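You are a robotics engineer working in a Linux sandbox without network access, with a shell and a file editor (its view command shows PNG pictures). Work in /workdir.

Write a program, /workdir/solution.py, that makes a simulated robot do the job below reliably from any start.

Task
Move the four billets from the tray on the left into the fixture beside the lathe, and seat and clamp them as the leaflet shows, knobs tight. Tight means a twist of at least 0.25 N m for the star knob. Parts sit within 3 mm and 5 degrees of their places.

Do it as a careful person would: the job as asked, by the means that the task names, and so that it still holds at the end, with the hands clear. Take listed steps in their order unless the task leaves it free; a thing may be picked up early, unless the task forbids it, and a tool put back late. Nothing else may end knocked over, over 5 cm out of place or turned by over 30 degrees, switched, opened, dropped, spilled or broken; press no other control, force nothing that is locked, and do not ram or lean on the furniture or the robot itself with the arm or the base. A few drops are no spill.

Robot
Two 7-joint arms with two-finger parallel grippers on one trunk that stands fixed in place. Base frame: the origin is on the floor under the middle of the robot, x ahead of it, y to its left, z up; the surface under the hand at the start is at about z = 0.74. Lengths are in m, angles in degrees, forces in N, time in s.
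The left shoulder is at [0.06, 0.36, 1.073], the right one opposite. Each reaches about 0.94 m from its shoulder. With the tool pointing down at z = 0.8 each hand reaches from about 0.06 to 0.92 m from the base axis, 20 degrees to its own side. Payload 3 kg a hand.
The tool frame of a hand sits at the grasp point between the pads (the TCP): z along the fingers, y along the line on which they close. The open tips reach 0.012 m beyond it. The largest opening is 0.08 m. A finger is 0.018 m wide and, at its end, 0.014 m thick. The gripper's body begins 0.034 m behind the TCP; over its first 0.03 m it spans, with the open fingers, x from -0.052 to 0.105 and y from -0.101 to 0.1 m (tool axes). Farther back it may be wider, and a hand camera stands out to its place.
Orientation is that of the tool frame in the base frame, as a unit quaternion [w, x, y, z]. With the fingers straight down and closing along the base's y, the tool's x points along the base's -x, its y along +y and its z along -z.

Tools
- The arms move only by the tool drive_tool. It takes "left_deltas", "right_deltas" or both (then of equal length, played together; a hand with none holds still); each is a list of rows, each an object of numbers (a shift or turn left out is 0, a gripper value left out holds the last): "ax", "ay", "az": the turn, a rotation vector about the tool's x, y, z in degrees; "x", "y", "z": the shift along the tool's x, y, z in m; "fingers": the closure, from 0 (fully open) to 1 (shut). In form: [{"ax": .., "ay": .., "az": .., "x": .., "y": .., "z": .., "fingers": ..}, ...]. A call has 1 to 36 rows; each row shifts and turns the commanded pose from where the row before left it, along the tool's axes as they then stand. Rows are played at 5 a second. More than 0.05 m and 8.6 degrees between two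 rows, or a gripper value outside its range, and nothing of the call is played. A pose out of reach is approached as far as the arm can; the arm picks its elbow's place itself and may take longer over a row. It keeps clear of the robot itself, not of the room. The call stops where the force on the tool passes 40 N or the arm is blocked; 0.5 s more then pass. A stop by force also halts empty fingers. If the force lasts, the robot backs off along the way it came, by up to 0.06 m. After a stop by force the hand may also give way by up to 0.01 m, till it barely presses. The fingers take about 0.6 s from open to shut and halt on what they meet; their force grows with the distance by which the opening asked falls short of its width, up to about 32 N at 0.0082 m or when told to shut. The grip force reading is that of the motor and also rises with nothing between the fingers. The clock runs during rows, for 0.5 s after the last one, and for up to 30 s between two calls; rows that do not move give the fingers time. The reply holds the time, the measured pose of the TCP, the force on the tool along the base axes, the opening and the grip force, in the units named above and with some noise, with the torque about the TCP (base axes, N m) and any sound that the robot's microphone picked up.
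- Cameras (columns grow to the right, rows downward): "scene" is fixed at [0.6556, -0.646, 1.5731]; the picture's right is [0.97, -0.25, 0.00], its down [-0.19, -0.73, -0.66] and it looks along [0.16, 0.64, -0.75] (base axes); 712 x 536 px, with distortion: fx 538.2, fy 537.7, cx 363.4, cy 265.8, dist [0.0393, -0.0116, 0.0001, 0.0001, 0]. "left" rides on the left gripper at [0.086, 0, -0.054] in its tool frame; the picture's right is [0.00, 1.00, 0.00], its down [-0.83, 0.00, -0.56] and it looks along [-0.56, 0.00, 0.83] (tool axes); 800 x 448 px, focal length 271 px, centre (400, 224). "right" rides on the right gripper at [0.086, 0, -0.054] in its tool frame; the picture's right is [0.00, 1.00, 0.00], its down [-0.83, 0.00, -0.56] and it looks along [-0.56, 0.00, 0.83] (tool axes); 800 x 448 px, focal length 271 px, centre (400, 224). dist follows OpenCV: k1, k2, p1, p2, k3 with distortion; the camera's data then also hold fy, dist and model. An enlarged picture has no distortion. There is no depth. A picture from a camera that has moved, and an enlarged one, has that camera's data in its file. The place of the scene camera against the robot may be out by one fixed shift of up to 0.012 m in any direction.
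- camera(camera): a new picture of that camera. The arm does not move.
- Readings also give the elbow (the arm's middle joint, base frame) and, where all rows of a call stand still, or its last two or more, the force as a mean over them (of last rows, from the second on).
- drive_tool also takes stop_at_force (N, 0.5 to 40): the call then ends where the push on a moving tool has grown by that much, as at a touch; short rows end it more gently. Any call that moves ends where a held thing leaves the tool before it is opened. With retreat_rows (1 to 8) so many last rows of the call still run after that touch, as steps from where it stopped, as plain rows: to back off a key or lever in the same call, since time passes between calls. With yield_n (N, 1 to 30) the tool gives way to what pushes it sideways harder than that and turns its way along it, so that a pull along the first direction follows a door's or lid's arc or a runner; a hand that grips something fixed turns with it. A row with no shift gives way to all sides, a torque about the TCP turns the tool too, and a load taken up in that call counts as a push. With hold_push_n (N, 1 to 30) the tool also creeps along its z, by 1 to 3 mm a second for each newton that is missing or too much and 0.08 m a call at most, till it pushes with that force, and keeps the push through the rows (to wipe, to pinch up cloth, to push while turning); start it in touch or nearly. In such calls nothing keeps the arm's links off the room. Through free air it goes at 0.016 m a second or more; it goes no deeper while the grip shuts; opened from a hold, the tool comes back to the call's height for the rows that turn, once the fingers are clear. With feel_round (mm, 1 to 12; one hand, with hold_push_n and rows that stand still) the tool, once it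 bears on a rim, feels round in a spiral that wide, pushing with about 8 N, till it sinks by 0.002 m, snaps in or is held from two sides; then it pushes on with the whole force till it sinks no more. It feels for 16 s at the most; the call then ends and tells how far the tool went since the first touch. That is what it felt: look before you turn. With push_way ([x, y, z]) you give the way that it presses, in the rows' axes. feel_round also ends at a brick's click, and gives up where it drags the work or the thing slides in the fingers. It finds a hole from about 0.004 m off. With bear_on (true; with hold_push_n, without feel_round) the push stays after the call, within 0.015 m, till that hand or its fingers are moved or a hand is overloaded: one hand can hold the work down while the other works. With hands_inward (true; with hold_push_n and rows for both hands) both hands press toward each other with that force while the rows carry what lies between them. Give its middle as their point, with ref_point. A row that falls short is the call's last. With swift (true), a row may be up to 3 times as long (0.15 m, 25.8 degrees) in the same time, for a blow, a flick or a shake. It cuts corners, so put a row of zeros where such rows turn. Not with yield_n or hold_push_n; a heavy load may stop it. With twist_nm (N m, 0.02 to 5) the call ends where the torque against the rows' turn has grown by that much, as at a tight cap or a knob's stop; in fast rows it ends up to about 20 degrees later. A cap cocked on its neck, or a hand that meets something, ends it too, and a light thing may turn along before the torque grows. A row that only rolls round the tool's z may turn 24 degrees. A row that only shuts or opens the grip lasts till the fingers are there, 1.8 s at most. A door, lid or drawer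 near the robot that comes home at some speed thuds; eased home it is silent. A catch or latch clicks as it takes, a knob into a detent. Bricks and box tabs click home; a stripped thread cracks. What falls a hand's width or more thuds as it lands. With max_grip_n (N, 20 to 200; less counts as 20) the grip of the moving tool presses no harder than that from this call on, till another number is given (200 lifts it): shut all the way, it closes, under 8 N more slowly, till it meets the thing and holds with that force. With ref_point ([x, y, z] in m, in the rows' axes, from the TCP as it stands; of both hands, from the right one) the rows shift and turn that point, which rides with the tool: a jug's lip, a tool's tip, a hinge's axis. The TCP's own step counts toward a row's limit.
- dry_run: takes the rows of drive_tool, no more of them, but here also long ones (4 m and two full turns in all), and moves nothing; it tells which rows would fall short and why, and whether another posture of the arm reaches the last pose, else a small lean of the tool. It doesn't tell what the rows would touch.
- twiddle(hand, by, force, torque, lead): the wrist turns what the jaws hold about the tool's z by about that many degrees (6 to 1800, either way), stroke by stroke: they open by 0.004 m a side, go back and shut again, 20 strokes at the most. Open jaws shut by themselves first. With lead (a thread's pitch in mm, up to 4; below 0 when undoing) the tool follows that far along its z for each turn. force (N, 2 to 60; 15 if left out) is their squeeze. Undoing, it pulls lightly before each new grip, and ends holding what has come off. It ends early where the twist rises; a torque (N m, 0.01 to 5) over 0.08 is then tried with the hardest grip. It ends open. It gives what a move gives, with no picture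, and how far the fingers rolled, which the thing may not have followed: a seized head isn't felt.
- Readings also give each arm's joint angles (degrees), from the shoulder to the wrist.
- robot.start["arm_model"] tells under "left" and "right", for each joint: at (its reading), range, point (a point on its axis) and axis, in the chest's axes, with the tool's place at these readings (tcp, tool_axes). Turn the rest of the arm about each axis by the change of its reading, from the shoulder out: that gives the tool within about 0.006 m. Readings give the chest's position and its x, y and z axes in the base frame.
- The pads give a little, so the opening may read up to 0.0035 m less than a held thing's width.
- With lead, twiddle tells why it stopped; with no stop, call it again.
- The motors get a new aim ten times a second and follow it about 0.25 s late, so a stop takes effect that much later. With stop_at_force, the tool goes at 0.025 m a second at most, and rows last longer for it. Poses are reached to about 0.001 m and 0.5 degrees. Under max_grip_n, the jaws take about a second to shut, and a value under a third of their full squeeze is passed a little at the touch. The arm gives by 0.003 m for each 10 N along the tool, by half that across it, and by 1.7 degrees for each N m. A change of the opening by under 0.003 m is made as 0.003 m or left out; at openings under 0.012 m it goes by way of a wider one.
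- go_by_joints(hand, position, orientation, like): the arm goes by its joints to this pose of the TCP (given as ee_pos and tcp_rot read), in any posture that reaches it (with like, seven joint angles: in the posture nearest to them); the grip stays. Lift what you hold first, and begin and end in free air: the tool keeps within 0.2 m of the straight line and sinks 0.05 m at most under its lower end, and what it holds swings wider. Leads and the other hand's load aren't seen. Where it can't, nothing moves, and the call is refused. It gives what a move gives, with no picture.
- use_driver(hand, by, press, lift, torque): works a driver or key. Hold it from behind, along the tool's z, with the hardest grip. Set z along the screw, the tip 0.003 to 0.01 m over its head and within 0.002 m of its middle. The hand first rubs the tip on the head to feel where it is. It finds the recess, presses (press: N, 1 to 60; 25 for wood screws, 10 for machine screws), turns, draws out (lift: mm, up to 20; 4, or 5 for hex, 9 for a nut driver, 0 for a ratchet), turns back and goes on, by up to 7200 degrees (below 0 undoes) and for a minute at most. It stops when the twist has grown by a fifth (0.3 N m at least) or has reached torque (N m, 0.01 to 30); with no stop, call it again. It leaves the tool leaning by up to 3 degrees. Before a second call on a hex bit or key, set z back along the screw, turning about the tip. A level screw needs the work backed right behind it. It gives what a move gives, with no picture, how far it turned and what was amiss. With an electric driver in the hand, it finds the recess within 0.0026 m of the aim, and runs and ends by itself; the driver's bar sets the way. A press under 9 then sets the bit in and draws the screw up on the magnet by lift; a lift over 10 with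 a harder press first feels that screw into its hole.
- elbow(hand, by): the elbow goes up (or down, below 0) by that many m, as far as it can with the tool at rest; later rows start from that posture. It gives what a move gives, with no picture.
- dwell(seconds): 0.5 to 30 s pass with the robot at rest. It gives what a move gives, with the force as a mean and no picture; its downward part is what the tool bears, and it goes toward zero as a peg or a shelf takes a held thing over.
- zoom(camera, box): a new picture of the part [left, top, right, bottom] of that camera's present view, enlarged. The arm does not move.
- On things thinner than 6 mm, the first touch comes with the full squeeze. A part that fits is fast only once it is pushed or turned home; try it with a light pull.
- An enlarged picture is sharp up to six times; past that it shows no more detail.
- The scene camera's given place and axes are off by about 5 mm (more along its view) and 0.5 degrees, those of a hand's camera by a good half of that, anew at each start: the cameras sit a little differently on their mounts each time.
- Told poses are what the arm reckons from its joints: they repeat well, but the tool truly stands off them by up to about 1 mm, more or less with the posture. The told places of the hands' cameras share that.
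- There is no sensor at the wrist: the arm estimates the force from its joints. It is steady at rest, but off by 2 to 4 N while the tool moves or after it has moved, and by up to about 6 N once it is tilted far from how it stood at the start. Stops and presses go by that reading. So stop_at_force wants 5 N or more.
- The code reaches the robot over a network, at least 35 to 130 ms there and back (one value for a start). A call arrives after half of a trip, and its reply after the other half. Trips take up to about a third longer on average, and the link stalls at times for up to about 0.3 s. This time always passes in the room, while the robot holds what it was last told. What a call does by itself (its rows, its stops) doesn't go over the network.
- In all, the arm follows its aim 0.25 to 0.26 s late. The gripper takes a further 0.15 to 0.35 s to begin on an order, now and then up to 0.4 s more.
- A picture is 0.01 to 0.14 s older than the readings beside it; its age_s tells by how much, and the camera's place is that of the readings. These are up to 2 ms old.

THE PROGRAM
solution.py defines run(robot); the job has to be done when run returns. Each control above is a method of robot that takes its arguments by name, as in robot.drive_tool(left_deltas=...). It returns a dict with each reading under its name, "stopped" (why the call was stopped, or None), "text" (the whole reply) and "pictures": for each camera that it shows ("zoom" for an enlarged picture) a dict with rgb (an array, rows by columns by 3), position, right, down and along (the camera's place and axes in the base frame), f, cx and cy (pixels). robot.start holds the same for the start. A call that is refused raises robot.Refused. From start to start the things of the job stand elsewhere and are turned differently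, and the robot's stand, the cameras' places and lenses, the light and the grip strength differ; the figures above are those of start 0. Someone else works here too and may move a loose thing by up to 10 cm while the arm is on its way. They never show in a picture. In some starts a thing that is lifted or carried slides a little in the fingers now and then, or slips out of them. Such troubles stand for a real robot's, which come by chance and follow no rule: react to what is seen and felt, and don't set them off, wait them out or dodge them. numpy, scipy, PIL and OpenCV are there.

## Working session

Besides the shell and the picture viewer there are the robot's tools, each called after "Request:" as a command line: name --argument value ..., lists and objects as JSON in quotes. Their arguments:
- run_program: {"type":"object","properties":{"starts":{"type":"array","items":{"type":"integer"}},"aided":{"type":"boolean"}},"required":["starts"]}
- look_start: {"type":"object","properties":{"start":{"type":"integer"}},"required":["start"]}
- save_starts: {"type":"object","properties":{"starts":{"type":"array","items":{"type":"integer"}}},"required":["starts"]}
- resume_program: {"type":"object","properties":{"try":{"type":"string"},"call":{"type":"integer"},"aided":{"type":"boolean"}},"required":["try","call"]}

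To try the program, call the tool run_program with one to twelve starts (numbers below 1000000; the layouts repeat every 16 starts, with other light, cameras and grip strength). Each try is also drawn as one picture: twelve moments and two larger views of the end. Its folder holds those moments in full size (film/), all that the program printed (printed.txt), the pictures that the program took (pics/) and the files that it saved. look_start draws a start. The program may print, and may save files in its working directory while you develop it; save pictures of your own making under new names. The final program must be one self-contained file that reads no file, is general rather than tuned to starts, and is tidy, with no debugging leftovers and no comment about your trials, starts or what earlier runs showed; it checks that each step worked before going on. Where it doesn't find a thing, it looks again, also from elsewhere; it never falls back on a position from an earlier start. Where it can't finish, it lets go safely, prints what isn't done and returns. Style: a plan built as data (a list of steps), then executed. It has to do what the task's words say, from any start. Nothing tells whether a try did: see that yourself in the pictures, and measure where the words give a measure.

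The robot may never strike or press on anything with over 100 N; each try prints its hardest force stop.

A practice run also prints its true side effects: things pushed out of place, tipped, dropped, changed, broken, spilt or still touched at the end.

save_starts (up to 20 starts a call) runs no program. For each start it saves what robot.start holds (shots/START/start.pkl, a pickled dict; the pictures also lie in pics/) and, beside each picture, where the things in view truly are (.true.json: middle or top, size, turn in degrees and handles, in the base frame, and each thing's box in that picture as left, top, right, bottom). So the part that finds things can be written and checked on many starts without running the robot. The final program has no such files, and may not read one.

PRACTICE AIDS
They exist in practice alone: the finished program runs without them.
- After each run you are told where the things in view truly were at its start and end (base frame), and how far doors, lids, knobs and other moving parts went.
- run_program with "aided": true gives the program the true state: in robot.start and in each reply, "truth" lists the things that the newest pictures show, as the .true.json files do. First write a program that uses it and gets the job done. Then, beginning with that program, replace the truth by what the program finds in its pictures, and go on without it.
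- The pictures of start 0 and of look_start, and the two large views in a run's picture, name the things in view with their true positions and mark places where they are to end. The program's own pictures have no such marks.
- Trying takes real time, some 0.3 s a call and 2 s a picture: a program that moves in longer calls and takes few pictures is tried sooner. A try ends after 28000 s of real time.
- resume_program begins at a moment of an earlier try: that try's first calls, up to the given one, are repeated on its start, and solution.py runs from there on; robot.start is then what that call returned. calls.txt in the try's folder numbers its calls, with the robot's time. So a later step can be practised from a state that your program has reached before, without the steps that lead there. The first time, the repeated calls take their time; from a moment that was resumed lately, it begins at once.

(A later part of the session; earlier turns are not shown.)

```bash
cd /workdir; cat src/a_core.py src/b_shapes.py src/c_plan.py
```

```text
import itertools
from dataclasses import dataclass

import cv2
import numpy as np
from scipy.ndimage import map_coordinates
from scipy.optimize import least_squares
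from scipy.spatial.distance import cdist
from scipy.spatial.transform import Rotation


class Trouble(Exception):
    """An attempt did not work; the scene has to be looked at again."""


# ---------------------------------------------------------------- poses

UP = np.array([0.0, 0.0, 1.0])


def frame(position=(0, 0, 0), heading=0.0, tilt=0.0, roll=0.0):
    """A pose as a 4 x 4 matrix. A positive tilt swings the frame's underside ahead."""
    pose = np.eye(4)
    pose[:3, :3] = Rotation.from_euler("ZYX", [heading, -tilt, roll], degrees=True).as_matrix()
    pose[:3, 3] = position
    return pose


def angles(poses):
    """Heading, tilt and roll of a pose, or of each of many."""
    ahead = poses[..., :3, 0]
    return np.degrees([np.arctan2(ahead[..., 1], ahead[..., 0]), np.arcsin(np.clip(ahead[..., 2], -1, 1)),
                       np.arctan2(poses[..., 2, 1], poses[..., 2, 2])])


def moved(pose, shift=(0, 0, 0), turn=(0, 0, 0)):
    """A pose after a shift and a turn (a rotation vector in degrees) about its own origin."""
    result = pose.copy()
    result[:3, :3] = Rotation.from_rotvec(turn, degrees=True).as_matrix() @ pose[:3, :3]
    result[:3, 3] += shift
    return result


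def turn_of(pose):
    return Rotation.from_matrix(pose[:3, :3]).as_rotvec(degrees=True)


def raised(pose, by):
    return moved(pose, by * UP)


def apply(pose, points):
    return np.asarray(points) @ pose[:3, :3].T + pose[:3, 3]


def inverse(pose):
    return np.linalg.inv(pose)


def unit(vectors):
    return vectors / np.linalg.norm(vectors, axis=-1, keepdims=True)


def distance(a, b):
    return float(np.linalg.norm(a[:3, 3] - b[:3, 3]))


def lean(pose):
    """Degrees by which a pose is off upright."""
    return float(np.degrees(np.arccos(np.clip(pose[2, 2], -1, 1))))


def bearing(vectors):
    return np.degrees(np.arctan2(vectors[..., 1], vectors[..., 0]))


def wrapped(angle, period=360.0):
    return (angle + period / 2) % period - period / 2


def steps(reach, step):
    """Values from minus to plus a reach."""
    return np.arange(-round(reach / step), round(reach / step) + 1) * step


def grid(xs, ys, zs=(0.0,)):
    return np.array(list(itertools.product(xs, ys, zs)))


def first(pair):
    return pair[0]


# ---------------------------------------------------------------- solids
# A convex solid is given by how far it reaches along each of these directions.

FACETS = unit(np.array([way for way in itertools.product((-1, 0, 1), repeat=3) if any(way)]))


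def hull(points):
    return (points @ FACETS.T).max(-2)


def gaps(solids, pose, points):
    """Distance of each point from the nearest of the solids, which stand at a pose."""
    reach = np.float32(FACETS @ pose[:3, :3].T @ (points - pose[:3, 3]).T)
    return (reach - np.float32(solids)[..., None]).max(1).min(0)


def hidden(solids, pose, eye, points):
    """Which points the solids, standing at a pose, hide from an eye."""
    reach = apply(inverse(pose), np.vstack([eye, points])) @ FACETS.T
    way = reach[0] - reach[1:] + 1e-12
    cut = (solids[:, None] - reach[1:]) / way
    return (np.where(way < 0, cut, 0).max(2) < np.where(way > 0, cut, 1).min(2)).any(0)


# ---------------------------------------------------------------- shapes

def ring(radius, count=36):
    turn = np.arange(count) * 2 * np.pi / count
    return np.c_[np.cos(turn), np.sin(turn), np.zeros(count)] * np.reshape(radius, (-1, 1))


def polygon(corners, spacing):
    """An outline through corners (x, y) that are listed anticlockwise."""
    corners = np.c_[corners, np.zeros(len(corners))]
    return np.vstack([np.linspace(a, b, int(np.linalg.norm(b - a) / spacing) + 1, endpoint=False)
                      for a, b in zip(corners, np.roll(corners, -1, 0))])


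def slab(length, width, corner, spacing):
    """The outline of a rectangle with its corners cut off."""
    x, y = length / 2, width / 2
    half = np.array([(x - corner, -y), (x, corner - y), (x, y - corner), (x - corner, y)])
    return polygon(np.vstack([half, -half]), spacing)


class Tier:
    """An outline (or a mere axis), swept along a profile of (outset, height) corners in mm from the top down.
    The faces of a dull one can't be told apart, so only its silhouette shows."""

    def __init__(self, profile, outline=None, at=(0, 0, 0), solid=True, dull=False):
        self.shows = np.not_equal if dull else np.logical_or
        outline = (ring(1e-6) if outline is None else outline) + at
        ahead = np.roll(outline, -1, 0)
        along, middle = unit(ahead - outline), (ahead + outline) / 2
        self.outward = outward = np.cross(along, UP)
        profile = np.array(profile) / 1000
        rims = [middle + outset * outward + height * UP for outset, height in profile]
        faces = [unit(out * UP - rise * outward) for out, rise in np.diff(profile, axis=0)]
        self.creases = np.vstack([np.stack([rim, along, above, below], 1)
                                  for rim, above, below in zip(rims[1:], faces, faces[1:])])
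        widest = profile[profile[:, 0] == profile[:, 0].max()]
        self.girth = outline + widest[0, 0] * unit(outward + np.roll(outward, 1, 0))
        self.heights = np.arange(widest[0, 1] - 0.001, widest[-1, 1], -0.002) if solid else np.zeros(0)
        self.solid = hull(np.vstack(rims)) if solid else None
        self.skin = np.vstack([np.stack([a + (b - a) * (k + 0.5) / count, face], 1)[::2]
                               for a, b, face in zip(rims, rims[1:], faces)
                               for count in [int(np.linalg.norm(b[0] - a[0]) / 0.008) + 1] for k in range(count)])

    def edges(self, eye):
        """Points and directions of the creases that are turned toward an eye, and of the outlines of the flanks."""
        points, along, above, below = self.creases.transpose(1, 0, 2)
        facing = self.shows(((eye - points) * above).sum(1) > 0, ((eye - points) * below).sum(1) > 0)
        near_side = ((eye - (self.girth + np.roll(self.girth, -1, 0)) / 2) * self.outward).sum(1) > 0
        flanks = (self.girth[near_side != np.roll(near_side, 1), None] + self.heights[:, None] * UP).reshape(-1, 3)
        return np.vstack([points[facing], flanks]), np.vstack([along[facing], np.tile(UP, (len(flanks), 1))])


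class Shape:
    """A rigid thing made of tiers; its origin is the middle of its top face. A bore is (radius, top, bottom) in mm."""

    def __init__(self, *tiers, bore=None):
        self.tiers, self.bore = tiers, bore
        self.solids = np.array([tier.solid for tier in tiers if tier.solid is not None])
        self.skin, self.normals = np.vstack([tier.skin for tier in tiers if tier.solid is not None]).transpose(1, 0, 2)
        self.middle = (self.skin.min(0) + self.skin.max(0)) / 2

    def far_rim(self, eye):
        """Points and directions of what an eye sees of the bore's other end."""
        radius, *ends = np.divide(self.bore, 1000)
        near, far = sorted(ends, key=lambda height: abs(height - eye[2]))
        rim = ring(radius) + far * UP
        mouth = rim + (eye - rim) * (near - far) / (eye[2] - far)
        rim = rim[np.linalg.norm(mouth[:, :2], axis=1) < radius - 0.0005]
        return np.stack([rim, np.cross(UP, rim) / radius])

    def edges(self, pose, eye):
        """Points and directions, in the shape's own frame, of the edges that an eye can see."""
        eye = apply(inverse(pose), eye)
        found = [self.far_rim(eye)] if self.bore else []
        for tier in self.tiers:
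            points, along = tier.edges(eye)
            cores = [other.solid - (0.003 if other is tier else 0.0003) for other in self.tiers if other.solid is not None]
            seen = ~hidden(np.array(cores), np.eye(4), eye, points)
            found.append(np.stack([points[seen], along[seen]]))
        return np.concatenate(found, 1)


def hole(radius, at=(0, 0, 0)):
    return Tier([(radius, -1), (radius, 0), (radius + 1, 0)], at=at, solid=False)


def bush(bore):
    return Shape(Tier([(bore, -5), (bore, -1.5), (bore + 1.5, 0), (25, 0), (26, -1), (26, -10), (22, -10)]),
                 Tier([(22, -10), (22, -27), (21, -28), (bore, -28), (bore, -23)]), bore=(bore, -1.5, -28))


def billet(radius, length):
    end = [(7, -5), (7, -1), (8, 0), (radius - 1, 0), (radius, -1)]
    return Shape(Tier(end + [(outset, -length - height) for outset, height in reversed(end)]))


FEET = grid((-0.048, 0.048), [0])


def strap():
    return Shape(Tier([(-11, 0), (0, 0), (0, -14), (-11, -14)], slab(0.128, 0.024, 0.004, 0.004), dull=True),
                 Tier([(7, -14), (4.5, -14), (4.5, 0), (7, 0)], solid=False),
                 *[Tier([(0, -14), (7, -14), (4.5, -21)], at=at, dull=True) for at in FEET])


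def knob():
    star = ring(0.0185 + 0.0015 * np.sin(np.arange(48) * np.pi / 4), 48)
    return Shape(Tier([(-12, 0), (0, 0), (0, -15), (-6, -15)], star), hole(4.4),
                 Tier([(11, -15), (11, -27), (4.4, -27), (4.4, -22)]))


POCKETS = {"far left": (0.048, 0.05), "near left": (-0.048, 0.05),
           "far right": (0.048, -0.05), "near right": (-0.048, -0.05)}
STUDS = {"left": (0.0, 0.05, 0.083), "right": (0.0, -0.05, 0.0705)}
PLATE = (0.180, 0.210, 0.030)
ARROW = np.array([(-0.086, -0.012), (-0.066, 0.0), (-0.086, 0.012)])
FIXTURE = Shape(
    Tier([(-80, 0), (0, 0), (0, -30)], slab(*PLATE[:2], 0.008, 0.005)),
    Tier([(-1, 0), (0, 0), (1, 0)], polygon(ARROW, 0.002), solid=False),
    *[Tier([(22.3, -5), (22.3, -1), (23.3, 0), (25, 0)], at=(*at, 0), solid=False) for at in POCKETS.values()],
    *[hole(6.5, at) for at in grid((-0.022, 0.022), (-0.092, 0.092))],
    *[Tier([(0, 0), (4, 0), (4, -1000 * at[2])], at=at) for at in STUDS.values()])


# ---------------------------------------------------------------- the parts and the plan

class Grip:
    """A width between the jaws, and the hand's poses on a part at every tilt about the line on which they close."""

    def __init__(self, width, depth, along=0.0, roll=0, out=0.0, back=0.0):
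        self.width, self.depth = width, depth
        middle = frame((along, 0, -depth), roll=roll) @ frame(out * UP)
        self.holds = np.array([middle @ frame(tilt=tilt) @ frame(back * UP) for tilt in range(-180, 180, 2)])


@dataclass(eq=False)
class Part:
    name: str
    shape: Shape
    colour: tuple  # ranges of hue, saturation and value
    grips: tuple  # the usual one first
    turns: np.ndarray  # those that leave it the same to the jaws
    period: int  # degrees of turn after which it looks the same; 0 if it is round
    travel: float  # from first meeting its place to being seated
    drop: float  # it is let go this far above its seat
    stands: tuple  # how far above the bench it may be, as laid out first
    falls: tuple  # postures in which it may lie after a fall
    stopovers: tuple  # how it may be put on the bench last before it is seated, and how before that


def turns(spacing):
    return np.array([frame(heading=heading) for heading in range(0, 360, spacing)])


def laid(held, rest):
    """At each heading, the posture in which a part is let go and that in which it comes to rest."""
    return [(turn @ held, turn @ rest) for turn in turns(45)]


BLACK = ((-180, 180), (0.0, 0.45), (0.0, 0.34))
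BRONZE = ((18, 41), (0.45, 1.0), (0.15, 3.0))
BRASS = ((35, 75), (0.43, 1.0), (0.15, 3.0))
RED = ((-20, 16), (0.4, 1.0), (0.25, 3.0))
PALE = ((-180, 180), (0.0, 0.22), (0.32, 3.0))
WOOD = np.array([0.50, 0.445, 0.335])
BACK = 0.005  # a grip with the fingertips keeps a slanting hand off the bench
UPRIGHT, ASLANT, LYING, INVERTED = (frame(tilt=tilt) for tilt in (0, 78, 90, 180))
STANDING = [(UPRIGHT, UPRIGHT)]


def bush_part(name, bore, colour):
    grips = (Grip(0.052, -0.002), Grip(0.052, 0.005, back=BACK), Grip(0.044, 0.023, back=BACK))
    return Part(name, bush(bore), colour, grips, turns(15), period=0, travel=0.018, drop=0.004, stands=(0.0,),
                falls=(ASLANT, LYING, INVERTED), stopovers=(STANDING, laid(LYING, ASLANT)))


def billet_part(name, radius, length, colour):
    width, middle = radius / 500, length / 2000
    grips = (Grip(width, 0.008), Grip(width, 0.013, back=BACK), Grip(width, middle, back=BACK),
             Grip(2 * middle, middle, roll=90))
    end_for_end = np.vstack([turns(15), frame((0, 0, -2 * middle), tilt=180) @ turns(15)])
    return Part(name, billet(radius, length), colour, grips, end_for_end, period=0, travel=0.029, drop=0.001,
                stands=(0.002,), falls=(LYING, ASLANT), stopovers=(STANDING, laid(LYING, LYING)))


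def strap_part():
    sides = [(0.024, 0, 0.012), (0.014, 90, 0.011), (0.027, 42, 0.007), (0.027, -42, 0.007)]
    grips = [Grip(0.024, 0.005, along) for along in (0.0, 0.02, 0.04)]
    grips += [Grip(width, 0.007, along, roll + over, out) for width, roll, out in sides
              for over in (0, 180) for along in (0.02, 0.04)]
    falls = [frame(roll=roll) for roll in (42, 90, 180)]
    stopovers = (laid(UPRIGHT, UPRIGHT) + laid(LYING, LYING), [way for fall in falls for way in laid(fall, fall)])
    return Part("strap clamp", strap(), BLACK, tuple(grips), turns(180), period=180, travel=0.027, drop=0.001,
                stands=(0.009, 0.0, 0.015), falls=(LYING, *falls), stopovers=stopovers)


def knob_part():
    grips = (Grip(0.038, 0.006), Grip(0.038, 0.0075, back=BACK), Grip(0.022, 0.025, back=BACK))
    falls = [frame(tilt=tilt) @ frame(heading=spin) for tilt in (54, 90) for spin in (0, 30)]
    return Part("star knob", knob(), RED, grips, turns(30), period=60, travel=0.0055, drop=0.0, stands=(0.0,),
                falls=(*falls, INVERTED), stopovers=(STANDING, laid(LYING, LYING)))


BLACK_BUSH = bush_part("black seat bush", 18.3, BLACK)
BRONZE_BUSH = bush_part("bronze seat bush", 15.3, BRONZE)
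LONG_BILLET = billet_part("long aluminium billet", 18, 75, PALE)
SHORT_BILLET = billet_part("short brass billet", 15, 62, BRASS)
STRAP, KNOB = strap_part(), knob_part()
PARTS = (KNOB, BRONZE_BUSH, BLACK_BUSH, SHORT_BILLET, LONG_BILLET, STRAP)


@dataclass
class Step:
    action: str
    part: Part
    place: str
    height: float  # of the part's top face above the fixture's plate, once the step is done

    def __str__(self):
        return f"{self.action} the {self.place} {self.part.name}"

    def seat(self, fixture):
        return fixture @ frame((*{**POCKETS, **STUDS}[self.place][:2], self.height))


PLAN = [
    Step("seat", BLACK_BUSH, "far left", 0.010),
    Step("seat", BLACK_BUSH, "near left", 0.010),
    Step("seat", BRONZE_BUSH, "far right", 0.010),
    Step("seat", BRONZE_BUSH, "near right", 0.010),
    Step("seat", LONG_BILLET, "far left", 0.056),
    Step("seat", LONG_BILLET, "near left", 0.056),
    Step("seat", SHORT_BILLET, "far right", 0.043),
    Step("seat", SHORT_BILLET, "near right", 0.043),
    Step("seat", STRAP, "left", 0.0705),
    Step("seat", STRAP, "right", 0.0575),
    Step("seat", KNOB, "left", 0.1045),
    Step("tighten", KNOB, "left", 0.0975),
    Step("seat", KNOB, "right", 0.092),
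    Step("tighten", KNOB, "right", 0.0845),
]
STROKES, STROKE, STROKE_LEAD, STROKE_TILT = 30, 120, 0.0005, 12  # by which a knob is run down its stud
SURE_TWIST, AMPLE_TWIST = 0.42, 0.6  # N m; they exceed the 0.25 that counts as tight by more than a reading errs
```

```bash
cd /workdir; cat src/d_vision.py src/e_arm.py
```

```text
# ---------------------------------------------------------------- seeing

FAINT = 0.25  # the least slope of the root of brightness, per pixel, that counts as an edge
LIKELY = 0.56  # the least likeness at which a thing counts as seen
CLEARLY = 0.07  # the gain in likeness for which a less expected pose is believed
CHANCE = 0.35  # the likeness that wrong poses get by chance
PATCH = 0.0015
NO_SHIFT = np.zeros((1, 3))
FIXTURE_SPREAD, MOUNT_SPREAD = [0.01, 0.01, 0.01, 0, 0, 3], [0.004, 0.004, 0.004, 1, 1, 1]


class Picture:
    """A hand camera's picture. Screens are (solids, pose) pairs that may hide what is looked for."""

    def __init__(self, shot, mount, balance, screen):
        self.told = frame(shot["position"])
        axes = np.transpose([shot["right"], shot["down"], shot["along"]])
        self.told[:3, :3] = Rotation.from_matrix(axes).as_matrix()
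        self.mount, self.balance, self.screen = mount, balance, screen
        self.focal, self.centre = float(shot["f"]), np.float32([shot["cx"], shot["cy"]]) - 0.5
        self.rgb = cv2.GaussianBlur(np.float32(shot["rgb"]), (0, 0), 0.8)
        across, down = (cv2.Scharr(np.sqrt(self.rgb + 4), -1, k, 1 - k, scale=1 / 32) for k in (1, 0))
        moments = np.stack([across ** 2 - down ** 2, 2 * across * down, across ** 2 + down ** 2], 2).sum(3)
        moments = cv2.GaussianBlur(moments, (0, 0), 1.0)
        self.grain = moments[..., :2] / (moments[..., 2:] + FAINT ** 2)

    @property
    def eye(self):
        return (self.told @ self.mount)[:3, 3]

    def project(self, points, shifts=None):
        """The pixels of points; with shifts, a row of them for each shift."""
        camera = self.told @ self.mount
        local = (points - camera[:3, 3]) @ camera[:3, :3]
        if shifts is not None:
            local = np.float32(local) + np.float32(shifts @ camera[:3, :3])[:, None]
        return self.centre + self.focal * local[..., :2] / np.maximum(local[..., 2:], 1e-3)

    def shows(self, points, screens):
        pixels = self.project(points)
        seen = ((pixels > 2) & (pixels < np.array(self.rgb.shape[1::-1]) - 3)).all(1)
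        for solids, pose in [self.screen, *screens]:
            seen[seen] = ~hidden(solids + 0.0015, pose, self.eye, points[seen])
        return seen

    @staticmethod
    def sample(image, pixels):
        shaped = np.float32(pixels).reshape(-1, pixels.shape[-2], 2)
        return cv2.remap(image, shaped, None, cv2.INTER_LINEAR).reshape(*pixels.shape[:-1], -1)

    def colours(self, points):
        return self.sample(self.rgb, self.project(points)) * self.balance

    def has(self, colour, points):
        """At which points the picture has a colour."""
        hsv = cv2.cvtColor(np.float32(self.colours(points)).reshape(1, -1, 3), cv2.COLOR_RGB2HSV).reshape(points.shape)
        hsv[..., 0] = wrapped(hsv[..., 0])
        low, high = np.transpose(colour)
        return ((hsv >= low) & (hsv <= high)).all(-1)

    def edges(self, shape, pose, screens):
        """The shape's edge points that should show, one to a patch of pixels, and their normals in the picture."""
        points, along = shape.edges(pose, self.eye)
        seen = self.shows(apply(pose, points), screens)
        points, along = points[seen & (seen.mean() > 0.3)], along[seen & (seen.mean() > 0.3)]
        pixels = self.project(apply(pose, points))
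        run = self.project(apply(pose, points + 1e-4 * along)) - pixels
        patch = self.focal * PATCH / np.linalg.norm(pose[:3, 3] - self.eye)
        _, apart = np.unique(pixels // patch @ [1, 10000], return_index=True)
        return points[apart], unit(run[apart, ::-1] * [1, -1])

    def agreement(self, shape, pose, screens, shifts=NO_SHIFT, most=1000):
        """For each shift of the pose, from 0 to 1, how well the picture's edges run along the shape's at each point."""
        points, normals = self.edges(shape, pose, screens)
        if not len(points):
            return None
        some = slice(None, None, len(points) // most + 1)
        grain = self.sample(self.grain, self.project(apply(pose, points[some]), shifts))
        across, down = np.float32(normals[some].T)
        return np.maximum(grain[..., 0] * (across ** 2 - down ** 2) + grain[..., 1] * (2 * across * down), 0)

    def match(self, shape, pose, screens, window):
        """Pairs the shape's edge points with the picture's edges within a window (m) of them."""
        points, normals = self.edges(shape, pose, screens)
        if not len(points):
            return points, normals, normals
        scale = self.focal / np.linalg.norm(pose[:3, 3] - self.eye)
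        span = max(window * scale, 1.5)
        offsets = steps(span + 1, 0.5)
        pixels = self.project(apply(pose, points))
        tones = self.sample(self.rgb, pixels[:, None] + offsets[:, None] * normals[:, None])
        tones /= 2 * np.sqrt(tones.mean(1, keepdims=True) + 4)
        slope = np.linalg.norm(tones[:, 2:] - tones[:, :-2], axis=2)
        before, peak, after, offsets = slope[:, :-2], slope[:, 1:-1], slope[:, 2:], offsets[2:-2]
        merit = peak / (peak + 3 * FAINT) * np.exp(-(offsets / span) ** 2)
        merit *= (peak > before) & (peak >= after) & (peak > FAINT)
        rows = np.flatnonzero(merit.max(1) > 0)
        best = (rows, merit[rows].argmax(1))
        offset = offsets[best[1]] + (before[best] - after[best]) / (before[best] + after[best] - 2 * peak[best]) / 4
        return points[rows], pixels[rows] + offset[:, None] * normals[rows], normals[rows] / scale


def likeness(pictures, shape, pose, screens):
    """How like the shape the pictures that show its pose are, from 0 to 1; None if none does."""
    scores = [each.mean() for picture in pictures if (each := picture.agreement(shape, pose, screens)) is not None]
    return float(np.mean(scores)) if scores else None


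def fit(pictures, shape, pose, screens, spread, windows=(0.002, 0.0012, 0.0008, 0.0005), axes=np.eye(3)):
    """The pose at which a shape fits the pictures best. The spread tells how far its shift (m) along the axes and its
    turn (degrees) about them may be off; with six more values the mount of the pictures' camera is corrected too."""
    mount = pictures[0].mount

    def suppose(values):
        change = values * spread
        for picture in pictures if len(spread) > 6 else ():
            picture.mount = mount @ moved(np.eye(4), change[6:9], change[9:])
        return moved(pose, axes @ change[:3], axes @ change[3:6])

    def misses(values):
        guess = suppose(values)
        return np.concatenate([values] + [((picture.project(apply(guess, points)) - pixels) * normals).sum(1) / 0.0005
                                          for picture, (points, pixels, normals) in zip(pictures, matches)])

    values = np.zeros(len(spread))
    for window in windows:
        matches = [picture.match(shape, suppose(values), screens, window) for picture in pictures]
        values = least_squares(misses, values, bounds=(-1, 1), loss="cauchy", f_scale=window / 0.0015, max_nfev=6).x
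    return suppose(values)


def locate(pictures, shape, poses, shifts, screens, spread, axes=np.eye(3)):
    """Tries every shift of every pose and fits the most promising; gives the likeness and the pose
    of the one that explains the most edges."""
    def best_shift(pose, shifts):
        seen = [each for picture in pictures if (each := picture.agreement(shape, pose, screens, shifts)) is not None]
        evidence = (np.hstack(seen) - CHANCE).sum(1) if seen else [-np.inf]
        return max(evidence), moved(pose, shifts[np.argmax(evidence)])

    guesses = sorted((best_shift(pose, shifts @ axes.T) for pose in poses), key=first, reverse=True)[:3]
    fits = [best_shift(fit(pictures, shape, pose, screens, spread, axes=axes), NO_SHIFT) for _, pose in guesses]
    _, pose = max(fits, key=first, default=(0, np.eye(4)))
    return likeness(pictures, shape, pose, screens) or 0.0, pose


def find_fixture(picture, height):
    """Tries the fixture's shape round each small red patch that may be its arrow; None if it fits nowhere."""
    xs, ys = picture.eye[0] + steps(0.5, 0.003), picture.eye[1] + steps(0.5, 0.003)
    cells = grid(xs, ys, [height]).reshape(len(xs), len(ys), 3)
    red = np.uint8(picture.has(RED, cells))
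    _, _, sizes, middles = cv2.connectedComponentsWithStats(red)
    arrow = frame((*ARROW.mean(0), 0))
    poses = [frame(cells[round(row), round(column)], heading) @ inverse(arrow)
             for size, (column, row) in zip(sizes[1:, 4], middles[1:]) if 8 < size < 60 for heading in range(0, 360, 3)]
    score, pose = locate([picture], FIXTURE, poses, grid(*[steps(0.004, 0.002)] * 2), [], FIXTURE_SPREAD)
    return pose if score > LIKELY else None


def reconcile(pictures, rough):
    """The fixture's pose on which one camera's pictures agree, once its mount is corrected in them."""
    shifts = grid(*[steps(0.018, 0.002)] * 2, steps(0.012, 0.004))
    apart = [(picture, *locate([picture], FIXTURE, [rough], shifts, [], FIXTURE_SPREAD)) for picture in pictures]
    rows = [np.c_[np.eye(3), -picture.told[:3, :3], pose[:3, 3] - rough[:3, 3]] for picture, score, pose in apart if score > LIKELY]
    system = np.vstack(rows + [0.1 * np.eye(6, 7)])
    errors = np.linalg.lstsq(system[:, :6], system[:, 6], rcond=None)[0]
    pictures[0].mount = frame(errors[3:])
    return fit(pictures, FIXTURE, moved(rough, errors[:3]), [], FIXTURE_SPREAD + MOUNT_SPREAD,
               (0.004, 0.003, 0.002, 0.001, 0.001))


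# ---------------------------------------------------------------- arms
# Hand poses use the tool frame turned over: z runs up the wrist and the camera looks toward x.

FLIP = np.diag([-1.0, 1.0, -1.0, 1.0])
OPENING = 0.08
CAMERA, SIGHT = np.array([-0.086, 0, 0.054]), np.array([0.56, 0, -0.83])
SPIRAL = [0.0005 * np.sqrt(k) * np.array([np.cos(2.4 * k), np.sin(2.4 * k), 0]) for k in range(24)]
WRIST_BACK, WRIST_ASIDE, WRIST_RADIUS, ARM_LENGTH = 0.207, 0.088, 0.06, 0.7193


class Hand:
    """The room that a hand takes up at an opening."""

    BODY = [  # x, y and z ranges
        ((-0.0185, 0.0185), (-0.103, 0.103), (0.035, 0.115)),
        ((-0.032, 0.032), (-0.032, 0.032), (0.094, 0.115)),  # flange
        ((-0.060, 0.060), (-0.085, 0.085), (0.112, 0.200)),  # last link
        ((0.018, 0.053), (-0.017, 0.017), (0.046, 0.084)),  # box opposite the camera
        ((-0.060, -0.030), (-0.007, 0.007), (0.079, 0.102)),  # camera stalk
        ((-0.090, -0.060), (-0.007, 0.007), (0.068, 0.092)),
        ((-0.112, -0.075), (-0.014, 0.014), (0.049, 0.085)),  # camera
    ]
    FINGER = [  # y counts outward from the pad's face
        ((-0.0095, 0.0095), (0.000, 0.015), (-0.0108, 0.009)),
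        ((-0.0105, 0.0105), (0.004, 0.022), (0.009, 0.018)),
        ((-0.0110, 0.0110), (0.008, 0.027), (0.018, 0.036)),
    ]

    def __init__(self, opening):
        fingers = [(xs, side * (opening / 2 + np.array(ys)), zs) for xs, ys, zs in self.FINGER for side in (1, -1)]
        corners = np.array([grid(*box) for box in fingers + self.BODY])
        self.solids, self.skin = hull(corners), np.vstack(corners)
        self.in_view = self.solids[:len(fingers) + 1]


class Arm:
    """Moves one arm through absolute hand poses and takes its camera's pictures."""

    def __init__(self, robot, name):
        self.robot, self.name, self.reading = robot, name, robot.start
        self.side = 1 if name == "left" else -1
        model = robot.start["arm_model"][name]
        self.shoulder = np.add(robot.start["chest position"], model["point"][1])
        self.middle = self.side * np.mean(model["range"][6])
        self.rest = frame(self.shoulder + (0.42, 0.08 * self.side, -0.03))
        self.start_afresh()
        self.mount, self.balance = np.eye(4), np.full(3, 1 / 255)
        self.fixture = None  # as this arm reckons it
        self.load = None  # the move whose thing is in the jaws

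    def read(self, what):
        return self.reading[f"{self.name}_{what}"]

    def measured(self):
        pose = frame(self.read("ee_pos"))
        pose[:3, :3] = Rotation.from_quat(np.roll(self.read("tcp_rot"), -1)).as_matrix()
        return pose @ FLIP

    def start_afresh(self):
        """The motors aim at the pose that is wanted, corrected by a trim."""
        self.pose, self.trim, self.aim = self.measured(), np.eye(4), self.measured() @ FLIP

    def picture(self, shot):
        return Picture(shot, self.mount, self.balance, (Hand(self.read("grip_width")).in_view, self.measured()))

    def look(self):
        return self.picture(self.robot.camera(camera=self.name)["pictures"][self.name])

    def wrist(self, poses):
        """Where the wrist is when the arm reaches for a pose as directly as it can."""
        up = poses[..., :3, 2]
        behind = poses[..., :3, 3] + WRIST_BACK * up
        aside = behind - self.shoulder
        return behind - WRIST_ASIDE * unit(aside - (aside * up).sum(-1, keepdims=True) * up)

    def slack(self, poses):
        """The reach that is left at a pose."""
        return ARM_LENGTH - np.linalg.norm(self.wrist(poses) - self.shoulder, axis=-1)

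    def twist(self, poses):
        """Degrees between the last joint at a pose and the middle of its range."""
        return wrapped(bearing(poses[..., :3, 0]) - bearing(poses[..., :3, 3] - self.shoulder) - self.middle)

    def comfort(self, poses):
        """From 0 to 1: how easily the arm takes up a pose."""
        _, tilt, roll = angles(poses)
        outward = unit((poses[..., :3, 3] - self.shoulder) * [1, 1, 0])
        twist = abs(self.twist(poses)) + np.degrees(abs(np.cross(poses[..., :3, 2], outward)[..., 2]))
        ease = np.minimum(np.sqrt(np.maximum(self.slack(poses), 0) / 0.025), (158 - twist) / 40).clip(0, 1)
        return ease * (abs(roll) < 16) * (-62 < tilt) * (tilt < 46) * (1 - abs(tilt) / 150 - twist / 1500)

    def drawn_in(self, pose, by):
        return moved(pose, by * unit((self.shoulder - pose[:3, 3]) * [1, 1, 0]))

    def viewpoint(self, target, away, swing, tilt):
        """A pose from which the camera looks at a target, as far as the arm reaches."""
        pose = frame((0, 0, 0), bearing(target - self.shoulder) + swing * self.side, tilt)
        pose[:3, 3] = target - apply(pose, CAMERA + away * SIGHT)
        while self.slack(pose) < 0.03:
            pose = self.drawn_in(pose, 0.01)
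        return pose

    def line(self, start, goal, shift, turn=8.0):
        """Poses from start to goal, so far apart at most, turning the way that the wrist allows."""
        before, after = angles(start), angles(goal)
        swing = self.twist(goal) - self.twist(start)
        after[0] = before[0] + swing + wrapped(after[0] - before[0] - swing)
        way = goal[:3, 3] - start[:3, 3]
        count = int(np.ceil(max(np.linalg.norm(way) / shift, np.linalg.norm(after - before) / turn, 1e-6)))
        return [frame(start[:3, 3] + way * share, *(before + (after - before) * share))
                for share in np.arange(1, count + 1) / count]

    def drive(self, rows, **options):
        self.reading = self.robot.drive_tool(**{f"{self.name}_deltas": rows}, **options)
        return self.reading["stopped"]

    def row_to(self, pose):
        """The robot rounds its rows; what one row loses by that, the next makes up."""
        step = inverse(self.aim) @ pose @ self.trim @ FLIP
        shift, turn = step[:3, 3].round(4), turn_of(step).round(2)
        self.pose, self.aim = pose, self.aim @ moved(np.eye(4), shift, turn)
        return dict(zip(("x", "y", "z", "ax", "ay", "az"), map(float, [*shift, *turn])))

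    def follow(self, poses, **options):
        """Plays the poses; tells why the arm stopped short, if it did."""
        for begin in range(0, len(poses), 36):
            if stopped := self.drive([self.row_to(pose) for pose in poses[begin:begin + 36]], **options):
                self.start_afresh()
                return stopped
        return None

    def travel(self, *legs):
        """Goes through free air to one pose after another, each at its speed, easing off at each."""
        for legs in (legs, legs[-1:]):
            poses, before = [], self.pose
            for corner, speed in legs:
                if not np.allclose(before, corner, atol=1e-5):
                    leg = self.line(before, corner, speed / 5)
                    poses += leg[:-1] + self.line(([before] + leg)[-2], corner, speed / 10, 4.0) + [corner]
                    before = corner
            if stopped := self.follow(poses):
                raise Trouble(f"the {self.name} arm {stopped}")
            if distance(self.pose, self.measured()) < 0.004:
                return
            self.start_afresh()
        raise Trouble(f"the {self.name} arm fell short")

    def settle(self, goal):
        """Takes up a nearby pose as exactly as the arm can."""
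        for _ in range(3):
            self.travel((goal, 0.04))
            miss = inverse(self.pose) @ self.measured()
            if np.linalg.norm(miss[:3, 3]) < 0.0004 and np.linalg.norm(turn_of(miss)) < 0.35:
                return
            correction = moved(np.eye(4), 0.7 * miss[:3, 3], 0.7 * turn_of(miss))
            self.pose, self.trim = self.pose @ correction, inverse(correction) @ self.trim

    def feel(self, goal, force):
        """Goes slowly toward a pose until it meets this force; gives the way that is left."""
        self.follow(self.line(self.pose, goal, 0.004), stop_at_force=force)
        return distance(self.measured(), goal)

    def ease_down(self, goal):
        """Lowers the hand in short steps and feels round where the held part catches; tells whether it got there."""
        aside = np.zeros(3)
        for pose in self.line(self.pose, goal, 0.0025):
            for probe in SPIRAL:
                if self.follow([moved(pose, aside + probe)]):
                    return False
                if self.measured()[2, 3] < max(pose[2, 3] + 0.0015, goal[2, 3] + 0.0025):
                    aside += probe
                    break
            else:
                return False
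        return True

    def set_fingers(self, opening):
        self.drive([{"fingers": float(np.clip(1 - opening / OPENING, 0, 1))}] * 2)
        return self.read("grip_width")

    def pull_up(self, goal, idle):
        """Turns the hand toward a pose bit by bit until the twist on it is ample; gives the greatest that it felt."""
        twist = 0.0
        for pose in self.line(self.pose, goal, 0.01, 3.0):
            if twist > AMPLE_TWIST or self.follow([pose]):
                break
            twist = max(twist, self.read("moment")[2] - idle)
        return twist
```

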